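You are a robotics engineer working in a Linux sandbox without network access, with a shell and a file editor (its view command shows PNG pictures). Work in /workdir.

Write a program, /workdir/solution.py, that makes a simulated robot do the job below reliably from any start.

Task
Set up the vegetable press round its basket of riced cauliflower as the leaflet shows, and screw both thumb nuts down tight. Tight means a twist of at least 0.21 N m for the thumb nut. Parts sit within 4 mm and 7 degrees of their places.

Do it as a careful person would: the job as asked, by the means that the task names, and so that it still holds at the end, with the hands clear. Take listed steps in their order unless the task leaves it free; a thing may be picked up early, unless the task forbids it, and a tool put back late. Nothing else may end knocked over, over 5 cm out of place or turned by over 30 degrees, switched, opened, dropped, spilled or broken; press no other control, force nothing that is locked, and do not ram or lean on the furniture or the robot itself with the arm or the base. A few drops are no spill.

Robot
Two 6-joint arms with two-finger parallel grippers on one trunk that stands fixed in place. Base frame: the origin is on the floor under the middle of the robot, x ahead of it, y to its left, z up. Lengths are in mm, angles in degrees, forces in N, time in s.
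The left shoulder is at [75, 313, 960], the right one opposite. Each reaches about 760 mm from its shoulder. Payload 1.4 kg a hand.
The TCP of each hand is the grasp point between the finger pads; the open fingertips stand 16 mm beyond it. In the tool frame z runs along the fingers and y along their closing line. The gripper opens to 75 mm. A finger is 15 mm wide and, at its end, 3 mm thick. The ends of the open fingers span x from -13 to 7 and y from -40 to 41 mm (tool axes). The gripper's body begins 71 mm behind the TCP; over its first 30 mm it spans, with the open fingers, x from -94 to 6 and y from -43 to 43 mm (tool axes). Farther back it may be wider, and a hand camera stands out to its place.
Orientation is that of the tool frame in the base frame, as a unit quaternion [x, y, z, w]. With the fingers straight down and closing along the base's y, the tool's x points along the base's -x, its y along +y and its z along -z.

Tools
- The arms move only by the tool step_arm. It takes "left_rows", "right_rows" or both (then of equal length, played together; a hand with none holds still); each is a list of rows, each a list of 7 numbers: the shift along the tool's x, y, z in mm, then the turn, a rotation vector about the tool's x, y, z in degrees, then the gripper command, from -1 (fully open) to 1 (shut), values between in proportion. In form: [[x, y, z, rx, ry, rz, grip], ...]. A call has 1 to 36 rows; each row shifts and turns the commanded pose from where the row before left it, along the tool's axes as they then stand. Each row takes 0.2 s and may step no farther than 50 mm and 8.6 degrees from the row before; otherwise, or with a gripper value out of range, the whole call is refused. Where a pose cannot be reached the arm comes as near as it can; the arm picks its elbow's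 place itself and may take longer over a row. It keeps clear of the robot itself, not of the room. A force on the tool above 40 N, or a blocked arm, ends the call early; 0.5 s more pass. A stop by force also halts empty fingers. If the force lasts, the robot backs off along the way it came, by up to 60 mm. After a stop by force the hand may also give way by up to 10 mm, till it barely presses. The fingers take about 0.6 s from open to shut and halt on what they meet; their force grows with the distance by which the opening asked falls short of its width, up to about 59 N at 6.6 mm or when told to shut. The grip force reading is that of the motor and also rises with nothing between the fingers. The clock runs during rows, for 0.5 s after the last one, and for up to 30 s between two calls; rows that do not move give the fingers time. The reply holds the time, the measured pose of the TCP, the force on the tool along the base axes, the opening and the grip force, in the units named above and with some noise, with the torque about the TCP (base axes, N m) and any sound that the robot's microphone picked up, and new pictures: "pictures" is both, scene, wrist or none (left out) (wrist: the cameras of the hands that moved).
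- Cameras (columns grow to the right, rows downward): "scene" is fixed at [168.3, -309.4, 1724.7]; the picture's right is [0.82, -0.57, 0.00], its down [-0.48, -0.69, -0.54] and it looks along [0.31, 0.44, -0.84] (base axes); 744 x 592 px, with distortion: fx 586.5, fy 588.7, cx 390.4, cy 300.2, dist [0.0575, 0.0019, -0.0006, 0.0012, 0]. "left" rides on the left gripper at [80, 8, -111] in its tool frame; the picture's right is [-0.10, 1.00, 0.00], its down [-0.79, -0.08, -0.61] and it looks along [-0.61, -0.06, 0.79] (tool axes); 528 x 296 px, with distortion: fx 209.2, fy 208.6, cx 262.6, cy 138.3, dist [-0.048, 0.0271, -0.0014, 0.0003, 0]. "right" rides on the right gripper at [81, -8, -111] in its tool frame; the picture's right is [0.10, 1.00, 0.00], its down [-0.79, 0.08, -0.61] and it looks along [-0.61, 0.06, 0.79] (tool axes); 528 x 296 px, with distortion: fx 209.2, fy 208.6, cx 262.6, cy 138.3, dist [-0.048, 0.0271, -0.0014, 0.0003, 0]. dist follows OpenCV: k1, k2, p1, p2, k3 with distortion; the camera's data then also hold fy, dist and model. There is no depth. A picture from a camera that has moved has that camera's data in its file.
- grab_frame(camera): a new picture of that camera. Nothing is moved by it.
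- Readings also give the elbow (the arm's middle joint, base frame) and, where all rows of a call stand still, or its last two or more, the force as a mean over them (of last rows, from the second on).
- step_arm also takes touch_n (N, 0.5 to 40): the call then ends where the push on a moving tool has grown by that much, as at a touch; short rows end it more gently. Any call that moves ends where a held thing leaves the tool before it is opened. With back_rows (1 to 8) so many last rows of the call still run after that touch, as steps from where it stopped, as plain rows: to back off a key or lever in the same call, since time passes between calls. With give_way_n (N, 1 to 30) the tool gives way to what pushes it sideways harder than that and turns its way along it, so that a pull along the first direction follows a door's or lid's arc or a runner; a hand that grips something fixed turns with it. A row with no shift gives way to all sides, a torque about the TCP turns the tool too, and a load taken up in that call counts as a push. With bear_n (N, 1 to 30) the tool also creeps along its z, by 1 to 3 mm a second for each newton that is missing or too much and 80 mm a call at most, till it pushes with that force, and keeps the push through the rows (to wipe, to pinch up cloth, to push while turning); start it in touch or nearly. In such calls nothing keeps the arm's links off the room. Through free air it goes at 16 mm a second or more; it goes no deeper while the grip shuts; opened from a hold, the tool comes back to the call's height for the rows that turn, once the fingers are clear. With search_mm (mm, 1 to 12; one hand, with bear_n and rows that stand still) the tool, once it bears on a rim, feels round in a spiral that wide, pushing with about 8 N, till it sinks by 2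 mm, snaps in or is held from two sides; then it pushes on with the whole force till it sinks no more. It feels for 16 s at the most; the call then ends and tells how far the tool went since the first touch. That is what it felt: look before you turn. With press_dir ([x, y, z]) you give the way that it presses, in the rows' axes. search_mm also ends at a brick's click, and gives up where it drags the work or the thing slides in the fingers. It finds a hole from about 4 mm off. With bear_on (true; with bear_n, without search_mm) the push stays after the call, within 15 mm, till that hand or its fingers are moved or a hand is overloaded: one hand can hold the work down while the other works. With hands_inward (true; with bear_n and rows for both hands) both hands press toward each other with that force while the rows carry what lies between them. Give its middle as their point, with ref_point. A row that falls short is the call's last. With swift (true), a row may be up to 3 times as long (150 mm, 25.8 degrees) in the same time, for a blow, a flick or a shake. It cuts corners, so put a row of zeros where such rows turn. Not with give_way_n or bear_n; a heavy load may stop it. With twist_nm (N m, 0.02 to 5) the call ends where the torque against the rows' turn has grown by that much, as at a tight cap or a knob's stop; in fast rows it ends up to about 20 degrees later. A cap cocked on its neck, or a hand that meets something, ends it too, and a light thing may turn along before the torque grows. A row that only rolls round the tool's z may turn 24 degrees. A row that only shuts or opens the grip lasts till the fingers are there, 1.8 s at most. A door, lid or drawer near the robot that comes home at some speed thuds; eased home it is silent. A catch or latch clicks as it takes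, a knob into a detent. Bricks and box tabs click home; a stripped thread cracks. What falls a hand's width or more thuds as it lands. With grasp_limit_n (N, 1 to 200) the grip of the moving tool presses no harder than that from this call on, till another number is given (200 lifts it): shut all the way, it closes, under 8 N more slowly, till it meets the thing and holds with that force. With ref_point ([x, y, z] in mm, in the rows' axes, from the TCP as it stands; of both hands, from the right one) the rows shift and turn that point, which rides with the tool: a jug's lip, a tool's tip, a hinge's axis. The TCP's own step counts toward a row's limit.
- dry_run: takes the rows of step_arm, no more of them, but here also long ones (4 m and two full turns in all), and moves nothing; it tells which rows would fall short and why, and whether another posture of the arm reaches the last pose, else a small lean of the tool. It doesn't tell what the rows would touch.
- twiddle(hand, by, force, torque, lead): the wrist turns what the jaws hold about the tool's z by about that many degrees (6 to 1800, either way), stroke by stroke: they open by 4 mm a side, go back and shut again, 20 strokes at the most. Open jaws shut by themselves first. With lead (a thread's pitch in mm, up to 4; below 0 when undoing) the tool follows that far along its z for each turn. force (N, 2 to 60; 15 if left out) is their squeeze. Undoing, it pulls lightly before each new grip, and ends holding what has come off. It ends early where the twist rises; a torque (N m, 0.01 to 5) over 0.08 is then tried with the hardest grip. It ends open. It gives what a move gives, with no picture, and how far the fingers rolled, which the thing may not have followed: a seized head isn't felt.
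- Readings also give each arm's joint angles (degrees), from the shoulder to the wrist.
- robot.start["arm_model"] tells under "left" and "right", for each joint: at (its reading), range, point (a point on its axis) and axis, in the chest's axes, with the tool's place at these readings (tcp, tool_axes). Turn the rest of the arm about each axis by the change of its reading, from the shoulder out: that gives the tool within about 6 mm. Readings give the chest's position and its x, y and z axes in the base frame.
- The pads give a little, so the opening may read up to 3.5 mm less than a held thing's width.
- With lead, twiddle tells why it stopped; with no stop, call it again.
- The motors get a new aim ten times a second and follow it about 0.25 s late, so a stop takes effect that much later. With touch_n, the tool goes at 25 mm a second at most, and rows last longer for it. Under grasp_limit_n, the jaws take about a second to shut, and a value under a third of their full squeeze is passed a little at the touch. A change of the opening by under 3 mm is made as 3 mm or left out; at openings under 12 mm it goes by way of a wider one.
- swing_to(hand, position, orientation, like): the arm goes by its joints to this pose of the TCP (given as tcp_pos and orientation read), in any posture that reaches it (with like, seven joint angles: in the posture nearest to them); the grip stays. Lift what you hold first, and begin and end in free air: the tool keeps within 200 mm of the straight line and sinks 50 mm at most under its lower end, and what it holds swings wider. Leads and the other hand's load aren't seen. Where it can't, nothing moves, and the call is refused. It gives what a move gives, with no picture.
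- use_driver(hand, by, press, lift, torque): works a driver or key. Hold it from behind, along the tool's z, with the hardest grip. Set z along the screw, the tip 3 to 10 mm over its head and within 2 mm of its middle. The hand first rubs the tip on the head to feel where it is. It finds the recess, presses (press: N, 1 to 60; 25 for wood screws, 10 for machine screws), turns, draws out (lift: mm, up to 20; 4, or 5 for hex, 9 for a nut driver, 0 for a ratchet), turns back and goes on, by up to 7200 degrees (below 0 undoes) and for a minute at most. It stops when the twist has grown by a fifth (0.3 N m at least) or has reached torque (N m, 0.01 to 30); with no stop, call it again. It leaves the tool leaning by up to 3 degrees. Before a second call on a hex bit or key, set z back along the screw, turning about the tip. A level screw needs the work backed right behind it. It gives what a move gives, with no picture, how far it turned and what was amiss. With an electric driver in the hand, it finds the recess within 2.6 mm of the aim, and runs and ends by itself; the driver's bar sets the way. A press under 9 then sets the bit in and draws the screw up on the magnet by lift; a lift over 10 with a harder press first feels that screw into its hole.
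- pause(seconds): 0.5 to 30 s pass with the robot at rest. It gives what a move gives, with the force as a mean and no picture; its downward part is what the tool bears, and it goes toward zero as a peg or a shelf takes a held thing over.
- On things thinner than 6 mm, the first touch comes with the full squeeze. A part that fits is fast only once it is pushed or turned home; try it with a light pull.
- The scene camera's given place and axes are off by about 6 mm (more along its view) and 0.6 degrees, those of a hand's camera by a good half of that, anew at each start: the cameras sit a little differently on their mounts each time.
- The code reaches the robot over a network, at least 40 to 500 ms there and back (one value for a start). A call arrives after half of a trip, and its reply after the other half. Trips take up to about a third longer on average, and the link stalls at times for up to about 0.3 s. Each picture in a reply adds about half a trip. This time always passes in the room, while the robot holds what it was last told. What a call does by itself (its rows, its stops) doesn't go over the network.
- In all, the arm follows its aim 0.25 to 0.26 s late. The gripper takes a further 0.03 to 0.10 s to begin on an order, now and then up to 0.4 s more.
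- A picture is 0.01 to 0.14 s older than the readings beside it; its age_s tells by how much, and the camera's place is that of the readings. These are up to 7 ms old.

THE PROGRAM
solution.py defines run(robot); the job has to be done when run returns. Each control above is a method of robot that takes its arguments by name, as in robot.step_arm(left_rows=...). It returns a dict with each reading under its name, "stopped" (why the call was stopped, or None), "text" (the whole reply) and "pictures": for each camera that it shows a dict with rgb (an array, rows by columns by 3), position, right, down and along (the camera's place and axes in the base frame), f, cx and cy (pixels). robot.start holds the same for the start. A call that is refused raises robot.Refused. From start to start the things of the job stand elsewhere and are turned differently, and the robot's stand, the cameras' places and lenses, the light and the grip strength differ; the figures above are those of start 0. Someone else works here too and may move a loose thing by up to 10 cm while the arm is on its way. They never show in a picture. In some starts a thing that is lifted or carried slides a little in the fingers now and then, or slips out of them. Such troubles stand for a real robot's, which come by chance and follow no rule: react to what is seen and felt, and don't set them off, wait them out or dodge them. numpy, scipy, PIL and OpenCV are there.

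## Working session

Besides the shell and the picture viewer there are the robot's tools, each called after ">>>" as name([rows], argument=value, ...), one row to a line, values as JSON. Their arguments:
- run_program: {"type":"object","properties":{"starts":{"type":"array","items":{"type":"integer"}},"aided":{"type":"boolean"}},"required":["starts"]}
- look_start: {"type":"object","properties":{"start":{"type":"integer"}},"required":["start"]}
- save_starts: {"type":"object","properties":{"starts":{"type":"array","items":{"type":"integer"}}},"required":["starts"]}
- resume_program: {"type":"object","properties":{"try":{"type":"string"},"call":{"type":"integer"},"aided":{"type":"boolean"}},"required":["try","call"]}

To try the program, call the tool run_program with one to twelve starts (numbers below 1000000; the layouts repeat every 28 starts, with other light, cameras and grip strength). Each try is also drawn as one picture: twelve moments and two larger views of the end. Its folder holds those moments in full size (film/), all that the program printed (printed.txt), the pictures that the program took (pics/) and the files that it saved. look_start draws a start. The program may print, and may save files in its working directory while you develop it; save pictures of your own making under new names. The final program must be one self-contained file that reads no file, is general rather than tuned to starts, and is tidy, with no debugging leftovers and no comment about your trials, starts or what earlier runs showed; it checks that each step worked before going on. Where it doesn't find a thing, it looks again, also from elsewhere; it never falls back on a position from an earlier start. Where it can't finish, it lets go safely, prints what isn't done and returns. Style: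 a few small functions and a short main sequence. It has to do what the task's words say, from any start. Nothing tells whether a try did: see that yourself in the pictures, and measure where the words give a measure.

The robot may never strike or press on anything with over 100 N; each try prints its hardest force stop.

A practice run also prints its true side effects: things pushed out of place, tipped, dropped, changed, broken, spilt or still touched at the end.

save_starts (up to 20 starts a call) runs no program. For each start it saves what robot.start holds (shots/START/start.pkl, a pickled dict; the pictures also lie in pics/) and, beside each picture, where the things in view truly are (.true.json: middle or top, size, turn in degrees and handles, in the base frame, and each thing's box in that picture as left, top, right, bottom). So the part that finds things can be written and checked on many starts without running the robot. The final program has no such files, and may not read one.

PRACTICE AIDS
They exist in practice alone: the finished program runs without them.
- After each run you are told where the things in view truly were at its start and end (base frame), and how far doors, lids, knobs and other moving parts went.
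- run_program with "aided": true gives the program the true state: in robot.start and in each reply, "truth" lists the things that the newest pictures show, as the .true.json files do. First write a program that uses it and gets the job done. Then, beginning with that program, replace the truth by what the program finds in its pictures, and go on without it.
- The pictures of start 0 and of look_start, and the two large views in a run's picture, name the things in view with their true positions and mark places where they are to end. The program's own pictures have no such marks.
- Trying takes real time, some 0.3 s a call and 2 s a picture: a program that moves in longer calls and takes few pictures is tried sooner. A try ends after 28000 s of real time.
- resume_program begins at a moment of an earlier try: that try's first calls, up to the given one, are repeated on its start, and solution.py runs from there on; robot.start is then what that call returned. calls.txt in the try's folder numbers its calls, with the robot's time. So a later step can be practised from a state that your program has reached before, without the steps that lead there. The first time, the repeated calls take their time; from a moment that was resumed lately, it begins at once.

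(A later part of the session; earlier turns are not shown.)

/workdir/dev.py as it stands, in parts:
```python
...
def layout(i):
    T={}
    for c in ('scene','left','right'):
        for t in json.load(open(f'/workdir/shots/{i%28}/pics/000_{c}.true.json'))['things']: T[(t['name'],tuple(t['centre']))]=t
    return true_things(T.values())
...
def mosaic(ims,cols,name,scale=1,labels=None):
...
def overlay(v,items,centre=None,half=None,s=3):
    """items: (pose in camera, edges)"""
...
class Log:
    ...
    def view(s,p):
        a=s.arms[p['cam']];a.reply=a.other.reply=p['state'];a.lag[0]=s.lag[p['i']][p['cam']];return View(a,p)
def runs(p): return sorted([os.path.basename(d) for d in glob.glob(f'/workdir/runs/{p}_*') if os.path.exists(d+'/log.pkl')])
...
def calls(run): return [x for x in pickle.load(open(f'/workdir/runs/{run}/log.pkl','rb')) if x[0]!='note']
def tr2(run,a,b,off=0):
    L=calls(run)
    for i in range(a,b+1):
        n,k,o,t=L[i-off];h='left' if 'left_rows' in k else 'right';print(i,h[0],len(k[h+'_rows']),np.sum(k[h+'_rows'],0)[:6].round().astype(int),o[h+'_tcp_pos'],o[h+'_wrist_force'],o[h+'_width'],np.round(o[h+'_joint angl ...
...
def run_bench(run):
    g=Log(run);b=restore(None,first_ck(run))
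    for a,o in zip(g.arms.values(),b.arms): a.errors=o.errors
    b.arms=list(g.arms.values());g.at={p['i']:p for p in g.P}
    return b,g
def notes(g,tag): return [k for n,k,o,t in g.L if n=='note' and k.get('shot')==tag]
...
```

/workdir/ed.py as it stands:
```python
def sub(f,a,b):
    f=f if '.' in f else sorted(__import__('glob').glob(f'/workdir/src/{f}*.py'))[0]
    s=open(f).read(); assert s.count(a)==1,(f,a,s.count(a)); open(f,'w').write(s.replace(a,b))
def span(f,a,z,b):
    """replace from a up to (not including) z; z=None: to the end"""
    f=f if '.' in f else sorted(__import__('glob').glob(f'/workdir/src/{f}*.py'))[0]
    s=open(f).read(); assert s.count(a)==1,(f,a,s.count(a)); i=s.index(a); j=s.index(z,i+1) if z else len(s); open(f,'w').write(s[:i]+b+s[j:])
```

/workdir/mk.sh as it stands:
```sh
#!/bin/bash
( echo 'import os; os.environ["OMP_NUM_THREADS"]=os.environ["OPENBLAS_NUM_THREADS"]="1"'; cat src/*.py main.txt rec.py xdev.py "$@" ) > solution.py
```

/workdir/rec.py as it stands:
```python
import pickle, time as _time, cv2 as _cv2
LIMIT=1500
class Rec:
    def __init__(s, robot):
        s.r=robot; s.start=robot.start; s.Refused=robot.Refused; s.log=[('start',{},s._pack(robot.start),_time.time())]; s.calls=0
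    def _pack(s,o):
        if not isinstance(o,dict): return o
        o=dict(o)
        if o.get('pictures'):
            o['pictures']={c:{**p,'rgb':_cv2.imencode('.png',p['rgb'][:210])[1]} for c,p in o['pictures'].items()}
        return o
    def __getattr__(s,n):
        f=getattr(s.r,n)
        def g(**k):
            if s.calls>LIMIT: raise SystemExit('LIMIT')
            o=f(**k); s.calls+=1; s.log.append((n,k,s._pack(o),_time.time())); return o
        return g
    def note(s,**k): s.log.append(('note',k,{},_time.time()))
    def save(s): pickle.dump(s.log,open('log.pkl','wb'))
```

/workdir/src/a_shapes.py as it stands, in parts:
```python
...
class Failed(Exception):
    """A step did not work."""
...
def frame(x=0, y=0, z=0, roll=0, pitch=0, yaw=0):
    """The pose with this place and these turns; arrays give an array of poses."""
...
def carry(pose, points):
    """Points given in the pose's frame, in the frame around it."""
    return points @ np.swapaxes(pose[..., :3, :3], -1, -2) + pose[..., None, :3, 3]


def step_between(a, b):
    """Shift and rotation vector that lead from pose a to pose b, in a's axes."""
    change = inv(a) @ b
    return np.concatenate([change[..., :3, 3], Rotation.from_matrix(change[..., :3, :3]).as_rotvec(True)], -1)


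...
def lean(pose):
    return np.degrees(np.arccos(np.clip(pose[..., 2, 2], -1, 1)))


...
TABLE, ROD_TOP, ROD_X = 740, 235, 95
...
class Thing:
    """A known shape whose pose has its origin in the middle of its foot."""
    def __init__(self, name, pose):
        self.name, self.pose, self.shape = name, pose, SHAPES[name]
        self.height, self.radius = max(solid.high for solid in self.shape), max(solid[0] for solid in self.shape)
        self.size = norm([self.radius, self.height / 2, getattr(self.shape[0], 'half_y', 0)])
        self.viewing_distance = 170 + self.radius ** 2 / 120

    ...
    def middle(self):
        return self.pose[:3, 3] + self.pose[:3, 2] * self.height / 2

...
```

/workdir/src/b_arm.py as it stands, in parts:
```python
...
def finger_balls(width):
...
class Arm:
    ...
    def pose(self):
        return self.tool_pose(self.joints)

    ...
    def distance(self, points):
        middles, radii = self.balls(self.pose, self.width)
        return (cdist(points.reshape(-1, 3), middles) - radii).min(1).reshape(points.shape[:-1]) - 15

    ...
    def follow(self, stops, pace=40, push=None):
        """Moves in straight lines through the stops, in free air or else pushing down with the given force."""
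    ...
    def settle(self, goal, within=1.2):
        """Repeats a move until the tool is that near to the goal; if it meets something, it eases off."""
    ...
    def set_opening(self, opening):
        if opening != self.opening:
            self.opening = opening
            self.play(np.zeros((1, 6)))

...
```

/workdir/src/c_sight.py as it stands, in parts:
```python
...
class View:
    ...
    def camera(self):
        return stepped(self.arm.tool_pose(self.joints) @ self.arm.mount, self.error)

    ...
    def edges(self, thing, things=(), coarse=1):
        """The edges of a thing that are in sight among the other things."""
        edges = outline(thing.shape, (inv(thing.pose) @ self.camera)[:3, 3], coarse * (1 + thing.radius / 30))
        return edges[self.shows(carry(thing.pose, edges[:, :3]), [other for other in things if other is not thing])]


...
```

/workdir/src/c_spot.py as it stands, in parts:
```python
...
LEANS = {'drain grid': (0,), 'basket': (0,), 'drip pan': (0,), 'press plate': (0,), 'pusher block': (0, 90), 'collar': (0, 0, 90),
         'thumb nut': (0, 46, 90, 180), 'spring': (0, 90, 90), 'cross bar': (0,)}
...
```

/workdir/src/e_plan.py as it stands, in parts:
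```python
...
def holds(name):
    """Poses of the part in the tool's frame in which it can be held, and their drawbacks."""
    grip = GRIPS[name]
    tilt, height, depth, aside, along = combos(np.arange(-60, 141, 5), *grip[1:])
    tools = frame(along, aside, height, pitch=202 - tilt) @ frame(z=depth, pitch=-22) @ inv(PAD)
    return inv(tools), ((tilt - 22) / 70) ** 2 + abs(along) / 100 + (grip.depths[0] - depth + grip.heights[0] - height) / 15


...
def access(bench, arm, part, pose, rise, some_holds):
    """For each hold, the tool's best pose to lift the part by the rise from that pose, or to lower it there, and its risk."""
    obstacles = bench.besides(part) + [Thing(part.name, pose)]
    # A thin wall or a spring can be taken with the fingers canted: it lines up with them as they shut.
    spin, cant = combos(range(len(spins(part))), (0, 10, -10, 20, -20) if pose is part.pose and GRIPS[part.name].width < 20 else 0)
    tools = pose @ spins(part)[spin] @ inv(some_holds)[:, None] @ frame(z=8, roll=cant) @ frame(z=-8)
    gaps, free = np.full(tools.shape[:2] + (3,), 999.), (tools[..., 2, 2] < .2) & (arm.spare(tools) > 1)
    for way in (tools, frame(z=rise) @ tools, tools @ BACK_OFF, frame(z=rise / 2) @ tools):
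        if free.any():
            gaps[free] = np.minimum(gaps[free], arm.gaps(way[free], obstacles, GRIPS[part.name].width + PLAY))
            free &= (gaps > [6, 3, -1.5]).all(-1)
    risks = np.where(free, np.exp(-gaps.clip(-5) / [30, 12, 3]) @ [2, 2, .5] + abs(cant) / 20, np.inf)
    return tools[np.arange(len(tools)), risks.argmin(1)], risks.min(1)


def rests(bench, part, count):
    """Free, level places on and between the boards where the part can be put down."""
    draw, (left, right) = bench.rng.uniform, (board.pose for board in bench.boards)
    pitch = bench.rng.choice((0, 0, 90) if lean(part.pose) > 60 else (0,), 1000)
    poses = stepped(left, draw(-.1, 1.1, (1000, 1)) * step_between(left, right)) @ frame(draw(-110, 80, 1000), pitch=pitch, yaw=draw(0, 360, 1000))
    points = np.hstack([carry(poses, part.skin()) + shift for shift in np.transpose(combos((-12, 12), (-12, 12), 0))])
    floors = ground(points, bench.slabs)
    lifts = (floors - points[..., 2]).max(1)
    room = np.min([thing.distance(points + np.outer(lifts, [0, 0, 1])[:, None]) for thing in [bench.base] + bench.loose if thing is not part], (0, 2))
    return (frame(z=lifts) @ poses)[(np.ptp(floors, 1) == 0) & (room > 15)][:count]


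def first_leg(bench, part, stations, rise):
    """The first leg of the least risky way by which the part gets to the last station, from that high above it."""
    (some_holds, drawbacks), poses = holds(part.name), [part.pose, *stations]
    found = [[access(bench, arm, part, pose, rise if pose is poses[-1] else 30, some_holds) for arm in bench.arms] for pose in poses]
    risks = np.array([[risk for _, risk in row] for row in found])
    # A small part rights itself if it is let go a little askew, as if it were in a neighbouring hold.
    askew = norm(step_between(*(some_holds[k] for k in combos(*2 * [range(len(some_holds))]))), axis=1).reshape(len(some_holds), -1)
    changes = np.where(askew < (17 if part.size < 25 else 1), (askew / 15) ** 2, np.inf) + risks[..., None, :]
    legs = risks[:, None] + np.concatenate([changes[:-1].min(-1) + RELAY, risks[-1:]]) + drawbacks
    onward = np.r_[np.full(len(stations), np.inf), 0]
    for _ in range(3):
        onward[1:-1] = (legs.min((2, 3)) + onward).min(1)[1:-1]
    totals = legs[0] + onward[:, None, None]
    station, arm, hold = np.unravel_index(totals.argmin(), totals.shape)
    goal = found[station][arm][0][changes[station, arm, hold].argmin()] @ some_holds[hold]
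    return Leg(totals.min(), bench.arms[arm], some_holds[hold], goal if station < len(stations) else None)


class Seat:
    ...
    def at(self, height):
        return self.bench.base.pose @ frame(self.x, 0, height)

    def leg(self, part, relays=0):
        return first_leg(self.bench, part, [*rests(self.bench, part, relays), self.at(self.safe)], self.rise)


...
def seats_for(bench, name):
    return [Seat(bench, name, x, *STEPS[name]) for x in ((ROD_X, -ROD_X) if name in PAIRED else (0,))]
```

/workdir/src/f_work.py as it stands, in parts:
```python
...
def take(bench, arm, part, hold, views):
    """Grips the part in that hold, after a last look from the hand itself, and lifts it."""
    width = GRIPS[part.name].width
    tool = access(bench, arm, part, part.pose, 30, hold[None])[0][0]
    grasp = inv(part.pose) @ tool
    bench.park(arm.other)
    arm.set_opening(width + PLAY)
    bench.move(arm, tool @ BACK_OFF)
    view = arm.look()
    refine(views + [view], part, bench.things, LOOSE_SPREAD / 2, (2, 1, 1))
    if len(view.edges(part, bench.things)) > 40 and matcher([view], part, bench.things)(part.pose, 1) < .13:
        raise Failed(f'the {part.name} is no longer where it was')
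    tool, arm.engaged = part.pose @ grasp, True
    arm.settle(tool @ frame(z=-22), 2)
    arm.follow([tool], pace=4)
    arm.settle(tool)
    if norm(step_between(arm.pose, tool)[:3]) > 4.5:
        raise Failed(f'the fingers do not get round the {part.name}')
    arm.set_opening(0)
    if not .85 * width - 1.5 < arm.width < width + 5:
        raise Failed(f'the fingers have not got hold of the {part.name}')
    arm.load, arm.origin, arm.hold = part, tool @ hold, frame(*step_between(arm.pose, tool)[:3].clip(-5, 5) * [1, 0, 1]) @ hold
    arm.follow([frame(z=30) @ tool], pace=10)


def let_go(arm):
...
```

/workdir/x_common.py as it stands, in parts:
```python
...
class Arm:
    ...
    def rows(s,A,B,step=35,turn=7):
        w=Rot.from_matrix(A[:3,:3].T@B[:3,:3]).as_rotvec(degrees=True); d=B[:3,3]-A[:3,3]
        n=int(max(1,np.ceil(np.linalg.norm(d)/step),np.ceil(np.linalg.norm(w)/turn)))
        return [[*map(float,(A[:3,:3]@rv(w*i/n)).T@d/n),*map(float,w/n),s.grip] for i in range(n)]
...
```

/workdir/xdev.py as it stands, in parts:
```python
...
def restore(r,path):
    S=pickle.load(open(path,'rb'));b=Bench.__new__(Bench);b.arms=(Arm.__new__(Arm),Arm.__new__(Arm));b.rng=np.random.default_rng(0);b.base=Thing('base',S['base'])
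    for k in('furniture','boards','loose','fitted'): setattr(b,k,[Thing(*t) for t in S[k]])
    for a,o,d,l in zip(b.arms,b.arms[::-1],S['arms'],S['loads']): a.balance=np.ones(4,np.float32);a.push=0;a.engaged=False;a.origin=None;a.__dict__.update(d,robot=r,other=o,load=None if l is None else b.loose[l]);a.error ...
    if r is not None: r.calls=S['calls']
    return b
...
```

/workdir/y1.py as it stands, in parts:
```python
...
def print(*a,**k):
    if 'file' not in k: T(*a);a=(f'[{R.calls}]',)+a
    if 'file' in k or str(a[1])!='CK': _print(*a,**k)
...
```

```bash
cd /workdir; cat tr.sh; ./tr.sh 032_start231 550 630 | cut -c1-150; ./tr.sh 032_start246 410 490 | cut -c1-150;  ./tr.sh 032_start246 668 680 | cut -c1-150; python3 -c "
from dev import *
tr2('032_start231',557,570);tr2('032_start246',418,430)"
```

```text
#!/bin/bash
# tr.sh RUN FROM TO [regex]
sed 's/  */ /g;s/\[ /[/g;s/ \]/]/g' runs/$1/trace.txt | awk -F'[][]' -v a=$2 -v b=$3 '$2>=a && $2<=b' | grep -E "${4:-.}" | sed 's/ err .*//;s/refine //' | cut -c1-${W:-150}
[554] sits_at 0.48 [0.48 0.41] d [-1.1 -0.1 0.1] [0.4 -1.7 -0.] lean 1.8
[558] inspect 0.48 [0.4 0.51] d [-0.5 0.6 0.1] [0.3 -2.3 -0.] lean 30.7
[558] spot collar 2 2500 0.69 [209. 369. 749.] 17
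[558] inspect 0.45 [0.38 0.46] d [0.3 0.3 0.1] [-0.1 0.1 -0.] lean 17.5
[558] take collar left tilt -50 [209. 369. 749.] 17
[561] take 0.46 [0.38 0.46 0.43] d [-0.2 0. -0.2] [0.2 0.3 0.] lean 17.8
[567] Trying again: the fingers do not get round the collar.
[573] inspect 0.52 [0.48 0.5] d [0.4 -0.6 -0.1] [0.4 7.1 0.1] lean 24.8
[573] spot collar 2 2500 0.72 [208. 368. 749.] 28
[573] inspect 0.53 [0.49 0.5] d [0.1 -0.3 0.2] [0.4 -0.1 0.] lean 28.0
[573] take collar left tilt -60 [209. 368. 749.] 28
[576] take 0.53 [0.48 0.5 0.47] d [0. 0.3 -0.1] [0.2 -0.2 0.] lean 28.3
[581] Trying again: the fingers do not get round the collar.
[587] inspect 0.52 [0.47 0.5] d [0.2 0.2 0.7] [1.5 0.3 -0.] lean 29.0
[587] spot collar 2 2500 0.67 [208. 369. 749.] 28
[587] inspect 0.51 [0.45 0.51] d [0.8 -0.1 0.7] [1.3 -0. -0.] lean 28.3
[587] take collar left tilt -60 [209. 369. 749.] 28
[590] take 0.5 [0.41 0.47 0.49] d [-0.7 0.8 0.] [1.3 0.1 0.] lean 28.4
[596] Trying again: the fingers do not get round the collar.
[602] inspect 0.51 [0.46 0.49] d [0.7 -1.6 -0.9] [2.8 0.5 0.] lean 29.1
[602] spot collar 2 2500 0.75 [209. 367. 749.] 25
[602] inspect 0.48 [0.43 0.47] d [-0.1 0.6 -0.3] [-1. -0.2 0.] lean 25.1
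[602] take collar left tilt -55 [209. 368. 749.] 25
[605] take 0.5 [0.44 0.46 0.49] d [-0.4 0.2 -0.4] [-1.5 0.1 -0.] lean 26.0
[609] Trying again: the fingers do not get round the collar.
[615] inspect 0.46 [0.45 0.4] d [0.5 0.3 0.3] [-4.9 0.6 0.1] lean 29.4
[615] spot collar 2 2500 0.72 [209. 368. 749.] 26
[615] inspect 0.46 [0.47 0.39] d [-0.6 -0.1 -0.6] [-0.7 0.9 0.] lean 26.8
[615] take collar left tilt -55 [209. 368. 749.] 27
[618] take 0.47 [0.45 0.39 0.45] d [-0. 0.4 -0.1] [-0.6 1.2 0.] lean 28.2
[625] width 21.2 [-0.8 0. 2.7]
[626] ! ['stopped in row 6 (left hand): the held thing left the tool; the commanded pose is now the measured one']
[626] Trying again: the collar has slipped out of the fingers.
[410] lower set_in 45.4 left 25.7 7 calls [0.8 -0.3 25.5] [378.2 245.2 943.5]
[417] sits_at 0.48 [0.5 0.42] d [-0.2 1. -4.4] [0.2 -0.6 0.] lean 0.6
[421] inspect 0.31 [0.36 0.24] d [-0.2 0.7 0.4] [-1.6 -1.1 0.] lean 93.4
[421] spot spring 2 2500 0.6 [461. 301. 750.] 93
[421] inspect 0.32 [0.37 0.24] d [0.6 0.4 -1.7] [0. 0. -0.] lean 93.2
[421] take spring left tilt 70 [461. 301. 748.] 93
[424] take 0.33 [0.29 0.28 0.36] d [-1. 1.1 -0.] [0.6 0.1 0.] lean 93.3
[428] Trying again: the fingers do not get round the spring.
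[434] inspect 0.32 [0.4 0.22] d [1.4 -2.1 -0.5] [1.1 0.7 0.] lean 94.1
[434] spot spring 2 2500 0.58 [460. 301. 749.] 90
[434] inspect 0.32 [0.34 0.27] d [1. 0.3 -0.6] [1.3 -0. 0.] lean 90.0
[434] take spring left tilt 70 [461. 301. 748.] 90
[437] take 0.33 [0.35 0.26 0.31] d [-0. 0.3 0.1] [0.9 0.2 0.] lean 90.2
[445] Trying again: the fingers do not get round the spring.
[451] inspect 0.29 [0.35 0.22] d [-0.4 -0.6 -0.3] [0.4 0.7 0.1] lean 90.8
[451] spot spring 2 2500 0.56 [462. 300. 749.] 92
[451] inspect 0.32 [0.36 0.25] d [-1.3 0.6 -1.1] [0.7 -0.4 -0.] lean 91.4
[451] take spring left tilt 70 [461. 301. 748.] 91
[454] take 0.31 [0.35 0.26 0.28] d [-0.3 0.2 -0.5] [0.9 -0.4 -0.] lean 90.8
[459] Trying again: the fingers do not get round the spring.
[465] inspect 0.32 [0.39 0.23] d [-1.7 -0.4 -0.4] [1.3 -2.1 0.] lean 88.4
[465] spot spring 2 2500 0.58 [460. 300. 749.] 87
[465] inspect 0.3 [0.32 0.26] d [0.2 0.2 -0.9] [0.9 0.1 -0.] lean 86.5
[465] take spring left tilt 70 [460. 300. 748.] 87
[468] take 0.32 [0.32 0.25 0.33] d [-0.2 0.5 -0.5] [0.7 0.5 0.] lean 87.0
[472] Trying again: the fingers do not get round the spring.
[478] inspect 0.32 [0.4 0.2] d [-0.2 -0.2 1.3] [0.8 2.1 -0.] lean 88.9
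[478] spot spring 2 2500 0.57 [459. 303. 752.] 80
[478] inspect 0.3 [0.45 0.12] d [-0.7 -0.8 0.1] [-0.2 -0.1 -0.] lean 79.5
[478] take spring left tilt 55 [458. 302. 752.] 80
[481] take 0.35 [0.45 0.11 0.43] d [-0.2 0.5 1.1] [0.9 0.4 0.] lean 79.9
[671] sits_at 0.42 [0.29 0.48] d [-0.6 0.2 0.5] [-1.1 -1.9 -0.] lean 2.2
[675] inspect 0.42 [0.42 0.38] d [0.2 -0.4 0.1] [0.3 1.7 -0.] lean 45.2
[675] spot thumb nut 2 2500 0.61 [182. 320. 753.] 46
[675] inspect 0.41 [0.41 0.38] d [-0.4 0.2 -0.7] [-1.3 -1.1 0.] lean 45.8
[675] Trying again: neither hand can take the thumb nut to its place.
[679] inspect 0.44 [0.4 0.44] d [-0.2 0.6 -0.7] [-1.1 -1.3 0.1] lean 45.1
[679] spot thumb nut 2 2500 0.61 [182. 319. 753.] 46
[679] inspect 0.44 [0.4 0.44] d [0. 0.4 -0.5] [1. -0.4 -0.] lean 45.7
[679] Trying again: neither hand can take the thumb nut to its place.
557 l 13 [ 4 38 -1 -2  5 97] [231.8, 394.5, 824.3] [1.4, 1.8, -1.4] 75.0 [-22  16   0 128  51  86 -52] 
558 l 1 [0 0 0 0 0 0] [231.8, 394.5, 824.4] [1.1, 1.1, -1.7] 75.0 [-22  16   0 128  51  87 -52] 
559 l 1 [0 0 0 0 0 0] [231.9, 394.6, 824.7] [0.3, -0.4, 0.1] 33.7 [-22  16   0 128  51  86 -52] 
560 l 5 [-16 -28  31 -13  29 -19] [223.9, 362.5, 794.1] [-0.7, 0.3, 0.0] 33.7 [ -3  39   0 119  57 105 -14] 
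561 l 1 [0 0 0 0 0 0] [224.3, 362.4, 793.9] [-1.3, 0.0, 0.2] 33.7 [ -3  39   0 119  57 105 -14] 
562 l 1 [-2 -1 11  0 -1  0] [221.9, 362.4, 785.3] [0.0, 0.5, 0.3] 33.7 [ -3  40   0 120  54 105 -14] 
563 l 1 [ 4  1 -3  0  0  0] [218.4, 362.5, 785.8] [1.4, 0.4, -0.5] 33.7 [ -3  40   0 120  54 105 -14] 
564 l 6 [-3  0 26  0  0  0] [207.6, 366.8, 772.1] [4.0, -2.8, 4.6] 33.7 [ -4  41   0 123  50 106 -14] 
565 l 1 [0 0 0 0 0 0] [207.4, 366.8, 772.0] [3.3, -1.3, 2.1] 33.7 [ -4  41   0 123  50 106 -14] 
566 l 1 [-3  1  3  0 -1  0] [207.3, 367.0, 771.9] [2.4, -2.6, 6.0] 33.5 [ -4  41   0 123  50 106 -14] 
567 l 1 [  6  -1 -10   0   0   0] [200.6, 366.6, 773.2] [1.4, -0.2, -0.9] 33.7 [ -4  41   0 124  50 106 -14] 
568 l 4 [  4  -3 -27   0   0   0] [211.4, 361.2, 795.3] [0.3, -0.2, -1.0] 33.7 [ -3  38   0 122  56 105 -13] 
569 l 6 [-12  33 -24  -5 -32  25] [249.9, 380.4, 816.1] [1.4, -0.5, 0.1] 33.7 [-10   9   0 138  38  95 -50] 
570 l 1 [0 0 0 0 0 0] [249.9, 380.5, 815.9] [0.9, 0.5, 0.4] 74.6 [-10   9   0 138  38  94 -50] 
418 l 7 [ 59  75 175 -20  16 -31] [466.6, 320.3, 812.3] [-3.0, 0.3, -0.2] 74.9 [ -1  29   0 108  24  87 -37] 
419 l 1 [0 0 0 0 0 0] [466.5, 320.2, 812.3] [-1.5, -0.1, 0.3] 74.9 [ -1  29   0 108  24  86 -37] 
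420 l 14 [ 54  19 -22 -37  27 -91] [484.0, 270.4, 825.7] [-3.1, -0.3, 0.5] 74.9 [  5  56   0  58  77 107  70] 
421 l 1 [0 0 0 0 0 0] [484.0, 270.2, 825.7] [-2.3, 1.7, 0.1] 74.9 [  5  56   0  58  77 107  70] 
422 l 1 [0 0 0 0 0 0] [484.2, 269.8, 825.9] [-0.9, 1.2, -0.3] 28.8 [  5  56   0  58  77 106  70] 
423 l 7 [-50  33  35  18  33 -31] [453.8, 319.2, 785.0] [2.0, -0.3, -0.4] 28.8 [-16  44   0  94  46  73  79] 
424 l 1 [0 0 0 0 0 0] [453.7, 319.3, 784.9] [1.5, 0.4, -2.0] 28.8 [-16  44   0  94  46  73  79] 
425 l 1 [-9  8 16 -2 -1  0] [451.5, 322.5, 778.1] [-2.0, -0.1, 0.5] 28.8 [-16  45   0  96  44  73  78] 
426 l 6 [ 1  0 24  0  0  0] [450.2, 319.7, 764.7] [-1.7, 1.6, 5.6] 28.8 [-16  46   0  96  42  73  79] 
427 l 1 [2 0 0 0 0 0] [450.4, 319.6, 764.8] [-2.5, 2.6, 5.6] 28.8 [-16  46   0  96  42  73  79] 
428 l 1 [  0  -4 -24   1   0   0] [449.8, 320.9, 765.5] [0.7, 0.1, 0.4] 28.8 [-16  46   0  96  43  73  79] 
429 l 4 [ -3   0 -30   0   0   0] [449.0, 330.8, 790.2] [1.4, -0.6, -0.6] 28.8 [-18  44   0  94  47  73  78] 
430 l 22 [ 13 -26 -14 -19 -16 157] [456.3, 313.3, 813.5] [1.6, -0.2, -0.8] 28.8 [  2  35   0  96  43  86 -59] 
```

```bash
cd /workdir && cat shots.py; cat > t6.py <<'E'
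"""at each grasp: lowest finger clearance and force"""
from dev import *
for run in [r for p in sys.argv[1:] for r in runs(p)]:
    b,g=run_bench(run);c=0;part=None
    for i,(n,k,o,t) in enumerate(g.L):
        if n=='note':
            if k.get('shot')=='take': v=g.view(g.at[k['call']]);part=Thing(k['items'][0][0],v.camera@k['items'][0][1]);a=v.arm;s=[];c0=c
            continue
        c+=n!='start'
        if part and a.name+'_rows' in k:
            a.reply=o
            if k[a.name+'_rows'][0][6]==1 or len(k[a.name+'_rows'])==4 or len(s)>14:
                if max(x[3] for x in s)>3.5: print(run[9:],c0,part.name,round(lean(part.pose)),*[f'[{x[0]:.1f} {x[1]:.1f} {x[2]:.1f} F{x[3]}]' for x in s if x[3]>3.5 or x is s[-1]])
                part=None;continue
            B=finger_balls(a.width);P=carry(a.pose,B[:,:3])
            s.append(((P[:,2]-B[:,3]-TABLE).min(),min((x.distance(P)-B[:,3]).min() for x in b.slabs),(part.distance(P)-B[:,3]).min(),o[a.name+'_wrist_force'][2]))
E
python3 t6.py 032 030 028 027
```

```text
"""shots.py run [tags] [first] [count] : crops round the noted things"""
from dev import *
def show(run,tags=None,first=0,count=40,name='a',size=200,cols=7,dots=True,only=None):
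    g=Log(run);P={p['i']:p for p in pics(g.L) if p['cam']!='scene'};ims=[];labs=[]
    N=[k for n,k,o,t in g.L if n=='note' and 'shot' in k and (not tags or k['shot'] in tags) and (not only or k['items'][0][0] in only)]
    for k in N[first:][:count]:
        v=g.view(P[k['call']]);T=[Thing(*x) for x in k['items']];px=v.project(carry(T[0].pose,T[0].skin())).clip(-50,580);half=int(np.ptp(px,axis=0).max()*.55+14)
        ims.append(overlay(v,[(t.pose,outline(t.shape,inv(t.pose)[:3,3],2+t.radius/20)) for t in T] if dots else [],(px.max(0)+px.min(0))/2,half,size/2/half));labs.append(f"{k['call']} {k['shot']}")
    mosaic(ims,cols,name,1,labs);print(len(N),'shots')
if __name__=='__main__':
    a=sys.argv[1:]+[None]*4;show(a[0],a[1] and a[1].split(','),int(a[2] or 0),int(a[3] or 35))
231 331 cross bar 0 [9.4 2.8 4.1 F4.2] [9.7 3.1 4.4 F0.3]
231 561 collar 18 [8.3 4.8 5.0 F4.6] [8.1 4.7 5.0 F6.0] [9.4 6.3 3.3 F-0.9]
231 576 collar 28 [7.9 2.3 6.0 F7.4] [7.7 2.4 5.8 F9.8] [7.9 3.8 5.2 F-0.4]
231 590 collar 28 [10.1 4.0 6.0 F6.8] [10.3 4.2 6.7 F4.5] [10.2 4.4 6.1 F10.1] [10.3 4.3 6.2 F2.2]
231 605 collar 26 [9.8 4.0 5.7 F4.5] [9.7 4.3 6.0 F10.2] [10.7 6.3 3.9 F0.2]
231 618 collar 28 [8.2 3.5 6.0 F4.6] [8.2 3.5 6.0 F4.3] [7.7 3.1 5.7 F8.2] [8.1 3.4 5.5 F-0.4]
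231 636 collar 3 [1.6 20.0 5.5 F5.2] [1.7 21.6 5.3 F1.3]
237 404 spring 90 [1.7 15.1 5.9 F3.7] [1.5 14.6 5.8 F2.9]
237 499 collar 1 [8.4 1.8 4.5 F3.9] [8.5 1.9 4.3 F0.7]
243 366 spring 93 [2.2 2.5 4.9 F4.5] [2.4 2.8 5.2 F1.4]
246 424 spring 93 [10.1 4.7 4.8 F5.6] [10.2 4.8 5.0 F5.6] [11.0 4.8 4.6 F0.4]
246 437 spring 90 [4.5 2.3 3.8 F4.2] [4.3 1.7 3.3 F5.2] [4.9 3.5 3.9 F-0.6]
246 454 spring 91 [5.3 2.3 3.5 F4.3] [4.9 2.7 4.7 F6.6] [5.6 4.4 4.5 F-1.5]
246 468 spring 87 [5.7 2.2 5.0 F8.2] [6.7 3.1 5.0 F-0.1]
246 481 spring 80 [5.6 3.1 4.8 F6.0] [6.2 3.7 4.8 F0.1]
16 80 drip pan 0 [16.9 10.3 0.8 F3.8] [16.9 10.3 0.6 F3.8] [16.4 9.8 -0.1 F5.1] [16.7 10.1 0.3 F3.7] [16.8 10.2 -0.0 F3.7] [15.8 9.2 -0.2 F3.1]
16 547 collar 2 [9.1 2.5 5.7 F4.1] [9.1 2.5 5.7 F6.3] [9.0 2.4 5.8 F8.4] [8.9 2.3 5.7 F9.2]
18 445 spring 90 [0.9 2.1 4.1 F5.4] [0.4 1.5 5.0 F3.8] [0.6 1.8 5.0 F1.3]
18 564 collar 4 [10.1 3.5 4.8 F4.1] [9.9 3.3 5.1 F0.7]
18 651 thumb nut 94 [1.5 3.8 6.0 F8.4] [1.0 3.3 5.9 F11.8] [0.5 3.0 5.6 F16.6] [0.0 3.0 5.4 F20.9] [-0.1 2.8 5.4 F24.1] [-0.2 2.6 5.4 F24.1] [-0.5 2.6 5.3 F28.2] [-0.3 2.6 5.3 F28.6] [-0.4 2.4 5.3 F29.6]
5 454 collar 1 [9.3 2.7 3.8 F5.7] [9.3 2.7 4.1 F6.3] [9.2 2.6 4.2 F5.3] [9.3 2.7 4.2 F6.2] [9.3 2.7 4.4 F4.9] [9.3 2.7 4.4 F5.2] [9.5 2.9 5.8 F3.1]Traceback (most recent call last):
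  File "/workdir/t6.py", line 13, in <module>
    if max(x[3] for x in s)>3.5: print(run[9:],c0,part.name,round(lean(part.pose)),*[f'[{x[0]:.1f} {x[1]:.1f} {x[2]:.1f} F{x[3]}]' for x in s if x[3]>3.5 or x is s[-1]])
       ~~~^^^^^^^^^^^^^^^^^
ValueError: max() iterable argument is empty
```

```bash
cd /workdir && cat > t7.py <<'E'
from dev import *
ims=[];lb=[]
for run,name,cs in (('032_start231','collar',(558,561,576)),('032_start246','spring',(419,421,424)),('032_start246','nut',(673,675,679))):
    b,g=run_bench(run);C=[i for i,x in enumerate(g.L) if x[0]!='note']
    for c in cs:
        v=g.view(g.at[C[c]]);ims.append(overlay(v,[(inv(v.camera)@t.pose,v.edges(t,b.slabs)) for t in b.slabs],s=2)[:,250:800]);lb.append(c)
mosaic(ims,3,'a',.9,lb)
E
python3 t7.py
```

```text
(no output)
```

View /workdir/v/a.png

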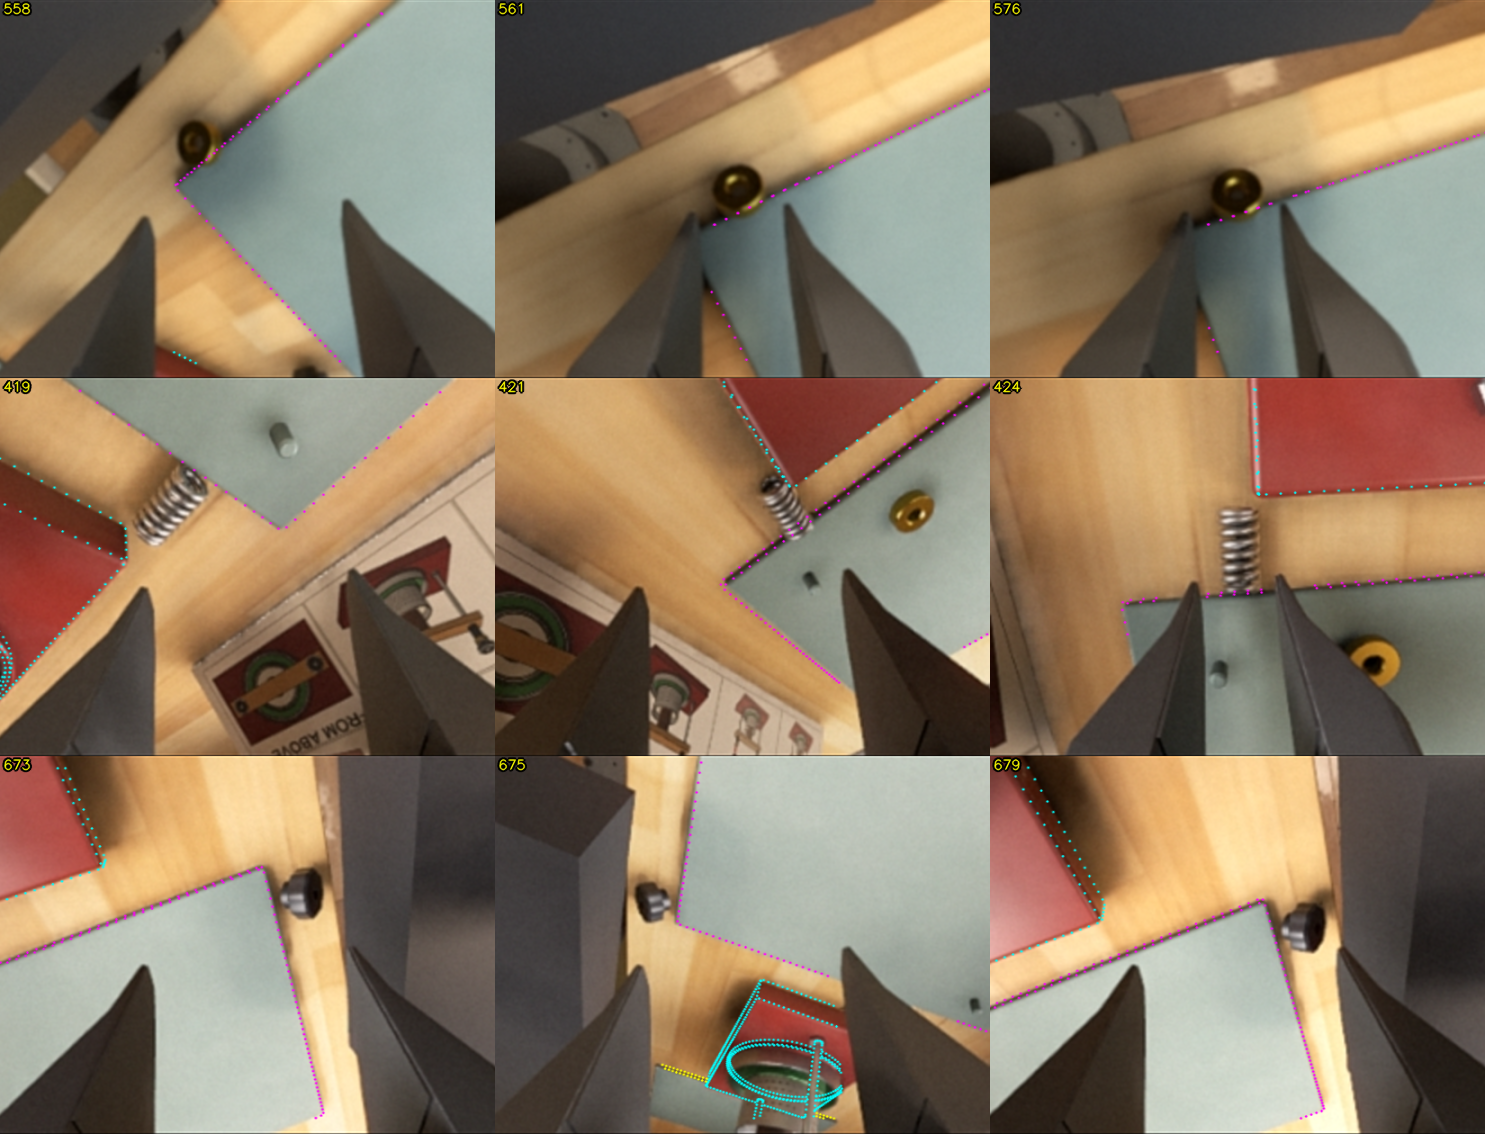

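```bash
cd /workdir && cat p1.py; ./tr.sh 032_start231 770 1140 'stroke|sits' | cut -c1-170 | awk 'NR%1==0' | tail -42
```

```text
from dev import *
from scipy.optimize import linear_sum_assignment
for i in (range(int(sys.argv[1]),28,2) if len(sys.argv)==2 else map(int,sys.argv[2:])):
    b=seen_bench(i)
    s=f'{i:2d}';t0=time.time()
    for n in STEPS:
        S=seats_for(b,n);P=[t for t in b.loose if t.name==n];G=[[q.leg(p) for q in S] for p in P]
        for r,c in zip(*linear_sum_assignment(np.clip([[g.risk for g in row] for row in G],0,6))):
            part,seat,g=P[r],S[c],G[r][c];t=f" {n.split()[-1][:3]}{'' if lean(part.pose)<15 else round(lean(part.pose))}:"
            if g.risk<1.5: t=''
            for k in range(3):
                if g.risk>RELAY+1: g=seat.leg(part,14)
                if t: t+=f"{g.arm.name[0]}{(180-np.degrees(np.arctan2(g.hold[2,0],g.hold[2,2]))+180)%360-180:.0f}/{g.risk:.1f},"
                if g.goal is None or g.risk>99: break
                part.pose=g.goal if lean(g.goal)>40 and lean(g.goal)<140 else frame(*Thing(n,g.goal).middle[:2],ground(g.goal[None,:3,3],b.slabs)[0],yaw=heading(g.goal[:,0]));g=seat.leg(part)
            s+=t;b.loose.remove(part);part.pose=seat.at(seat.bottom);b.fitted.append(part)
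    print(s,f'{time.time()-t0:.0f}s',flush=True)
[773] stroke left 5 195 False -0.07 0.06
[781] stroke left 5 195 False -0.03 0.06
[787] stroke left 5 195 False 0.02 0.06
[791] stroke left 5 195 False 0.01 0.10
[797] stroke left 5 195 False 0.05 0.07
[801] stroke left 5 100 False -0.03 0.04
[807] sits_at 0.57 [0.61 0.47] d [-0.4 0.1 -1.6] [-1.4 2.2 0.] lean 2.6
[819] stroke left 35 145 False -0.01 0.05
[824] stroke left 35 145 False -0.01 0.04
[831] stroke left 35 145 False -0.01 0.05
[839] stroke left 35 145 False -0.02 0.02
[850] stroke left 35 145 False -0.03 0.09
[859] stroke left 35 145 False 0.01 0.05
[867] stroke left 35 145 False -0.09 0.01
[872] stroke left 35 145 False 0.02 0.02
[877] stroke left 35 145 False -0.02 0.04
[886] stroke left 35 145 False -0.05 0.06
[893] stroke left 35 145 False 0.01 0.06
[898] stroke left 35 145 False -0.04 -0.01
[902] stroke left 35 130 False -0.05 0.06
[908] sits_at 0.55 [0.56 0.49] d [-0.1 0.2 -0.7] [2. 1.1 -0.] lean 2.3
[961] stroke left 5 235 False -0.01 0.04 0.05 0.05 0.05 0.06 0.00 0.03 0.07 0.03 0.06 0.05 0.04 0.05 0.03 0.02 0.00 0.04 0.03 0.03 0.01 0.03 0.04 0.02
[1012] stroke left 5 235 False 0.04 0.05 0.07 0.07 0.08 0.07 0.08 0.09 0.07 0.08 0.06 0.06 0.07 0.04 0.09 0.06 0.10 0.09 0.06 0.07 0.08 0.06 0.10 0.11
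[1038] stroke left 5 110 True 0.09 0.09 0.08 0.08 0.11 0.10 0.10 0.17 0.15 0.12 0.11 0.15 0.14 0.07 0.10 0.14 0.13 0.12 0.13 0.12 0.13 0.93
[1044] sits_at 0.54 [0.54 0.48] d [-0.4 0.3 -0.1] [-0.5 2.6 0.] lean 2.6
[1078] stroke left 35 145 False 0.00 0.10 0.06 0.10 0.08 0.08 0.07 0.11 0.10 0.04 0.13 0.04 0.13 0.06 0.10 0.06 0.10 0.13 0.19 0.13 0.08 0.09 0.07 0.0
[1109] stroke left 35 145 False 0.00 0.10 0.14 0.11 0.08 0.13 0.09 0.16 0.11 0.08 0.11 0.13 0.15 0.13 0.12 0.11 0.15 0.11 0.18 0.15 0.10 0.08 0.09 0.0
[1130] stroke left 35 90 True -0.01 0.09 0.13 0.10 0.11 0.12 0.20 0.21 0.12 0.21 0.16 0.12 0.12 0.18 0.13 0.17 0.21 0.80
[1136] sits_at 0.52 [0.51 0.47] d [-0.2 0.7 0.4] [-1.3 1. 0.] lean 1.6
```

```bash
cd /workdir && python3 - <<'E'
from dev import *
for i in range(28):
    L=layout(i);B=sorted([t for t in L if t.name=='board'],key=lambda t:-t.pose[1,3]);s=[]
    for t in L:
        if t.name=='spring' and t.raw['centre'][2]>762:
            k=int(np.argmin([norm(b.middle-t.middle) for b in B]));s+=[k,carry(inv(B[k].pose),t.middle[None])[0,:2].round()]
    print(i,*s,end=' | ')
E
```

```text
0 0 [156. -75.] 1 [138. 122.] | 1 0 [ 100. -122.] | 2 0 [150. -70.] | 3 0 [ 106. -123.] | 4 0 [ 83. -71.] | 5 0 [116. -55.] 1 [86. 93.] | 6 0 [ 112. -129.] 1 [ 82. -23.] | 7 1 [100. -53.] | 8 0 [112. -65.] | 9 0 [112. -68.] 1 [ 99. 129.] | 10 0 [ 120. -128.] | 11 | 12 1 [108. -32.] | 13 0 [ 83. -69.] | 14 0 [ 139. -106.] 1 [ 80. 123.] | 15 0 [104. -78.] | 16 0 [ 96. 506.] | 17 0 [144. -72.] 1 [84. 85.] | 18 1 [130. -11.] | 19 1 [126. 130.] | 20 0 [ 86. -89.] | 21 0 [136. -58.] | 22 | 23 0 [100. -71.] | 24 | 25 | 26 0 [ 99. -56.] 1 [ 97. 130.] | 27 0 [154. -79.] 1 [113. 100.] | 
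```

```bash
cd /workdir && cat > /tmp/e.py <<'E'
from ed import *
sub('e',"np.arange(-60, 141, 5)","np.arange(-90, 141, 5)")
sub('e',"@ [2, 2, .5] + abs(cant)","@ [2, 2, 1.3] + abs(cant)")
sub('e',"pitch = bench.rng.choice((0, 0, 90) if lean(part.pose) > 60 else (0,), 1000)","pitch = bench.rng.choice((0, 0, min(LEANS[part.name], key=lambda angle: abs(angle - lean(part.pose)))), 1000)")
sub('e',"""    onward = np.r_[""","""    for hold in part.failed_holds:
        legs[0] += .6 * np.exp(-(norm(step_between(hold, some_holds), axis=1) / 20) ** 2)
    onward = np.r_[""")
sub('a',"self.viewing_distance = 170 + self.radius ** 2 / 120","self.viewing_distance, self.failed_holds = 170 + self.radius ** 2 / 120, []")
span('f',"    tool, arm.engaged = part.pose @ grasp","    arm.set_opening(0)\n    if not .85",'''    tool, arm.engaged = part.pose @ grasp, True
    above = tool @ frame(4 * tool[2, 0], 0, 4 * tool[2, 2])
    part.failed_holds.append(hold)
    arm.settle(above @ frame(z=-18), 2)
    arm.follow([above], pace=4)
    arm.settle(tool)
    if norm(step_between(arm.pose, tool)[:3]) > 5:
        raise Failed(f'the fingers do not get round the {part.name}')
''')
sub('f',"""    arm.follow([frame(z=30) @ tool], pace=10)
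""","""    arm.follow([frame(z=30) @ tool], pace=10)
    part.failed_holds.clear()
""")
E
PYTHONPATH=. python3 /tmp/e.py; cat > p5.py <<'E'
from dev import *
b=restore(None,max(glob.glob('runs/032_start246/ck/*'),key=lambda p:int(os.path.basename(p)[:-4])));g=Log('032_start246');k=notes(g,'inspect')[-1]
for a,o in zip(g.arms.values(),b.arms): a.errors=o.errors
v=g.view([p for p in g.P if p['i']==k['call']][0]);p=min(b.loose,key=lambda t:t.middle[0]);p.pose=v.camera@k['items'][0][1];print(p.middle,p.pose[:3,2])
for s in seats_for(b,'thumb nut'):
    for n in (0,14,14):
        l=s.leg(p,n);print(round(l.risk,1),l.arm.name,round((270-np.degrees(np.arctan2(l.hold[2,0],l.hold[2,2])))%360-90),None if l.goal is None else (l.goal[:3,3],l.goal[:3,2]))
print(access(b,b.arms[0],p,p.pose,30,holds(p.name)[0])[1][::2])
E
python3 p5.py
```

```text
[182.35 319.81 752.78] [-0.69 -0.08  0.72]
3.7 left -75 None
3.7 left -75 None
3.7 left -75 None
3.7 left -75 None
3.7 left -75 None
3.7 left -75 None
[ inf  inf 1.57 1.8  2.67  inf  inf  inf  inf  inf  inf  inf  inf  inf  inf  inf  inf  inf  inf  inf  inf  inf  inf  inf  inf  inf  inf  inf  inf  inf  inf  inf  inf  inf  inf  inf  inf  inf  inf
  inf  inf  inf  inf  inf  inf  inf  inf]
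```

```bash
cd /workdir && python3 - <<'E'
from dev import *
for run in runs('032'):
    L=calls(run);dt=np.diff([o['time'] for n,k,o,t in L]);rows=np.array([len(k.get('left_rows',k.get('right_rows'))) for n,k,o,t in L[1:]]);w=np.diff([t for *_,t in L]);pic=np.array(['pictures' in k for n,k,o,t in L[1:]])
    x=dt-rows*.2;x-=np.median(x);q=x<.3
    print(run,'wall',w.sum().round(),'cpu~',x[x>.5].sum().round(),(x>28).sum(),'wall of quick calls',w[q&~pic].sum().round(),(q&~pic).sum(),np.polyfit(rows[q&~pic],w[q&~pic],1),'pics',w[pic].sum().round(),pic.sum(),'rest',w[~q&~pic].sum().round(),np.sort(w)[-3:])
E
```

```text
032_start231 wall 2323.0 cpu~ 126.0 1 wall of quick calls 1695.0 833 [0.18 1.34] pics 168.0 171 rest 460.0 [ 15.52  16.21 129.86]
032_start237 wall 2367.0 cpu~ 117.0 1 wall of quick calls 1732.0 748 [0.19 1.64] pics 161.0 153 rest 474.0 [ 15.16  15.66 134.66]
032_start243 wall 2285.0 cpu~ 100.0 1 wall of quick calls 1760.0 1035 [0.16 1.11] pics 168.0 190 rest 356.0 [ 14.31  15.18 125.47]
032_start246 wall 1261.0 cpu~ 174.0 1 wall of quick calls 564.0 424 [0.1  0.93] pics 182.0 184 rest 514.0 [ 10.66  16.46 126.96]
```

```bash
cd /workdir && ./mk.sh y1.py && rm -rf /tmp/w && mkdir /tmp/w && sed -i 's/g.risk<1.5/g.risk<2.3/' p1.py && (nohup nice python3 p1.py 0 $(seq 0 27) > o0.txt 2>&1 &) ; echo ok
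```

```text
ok
```

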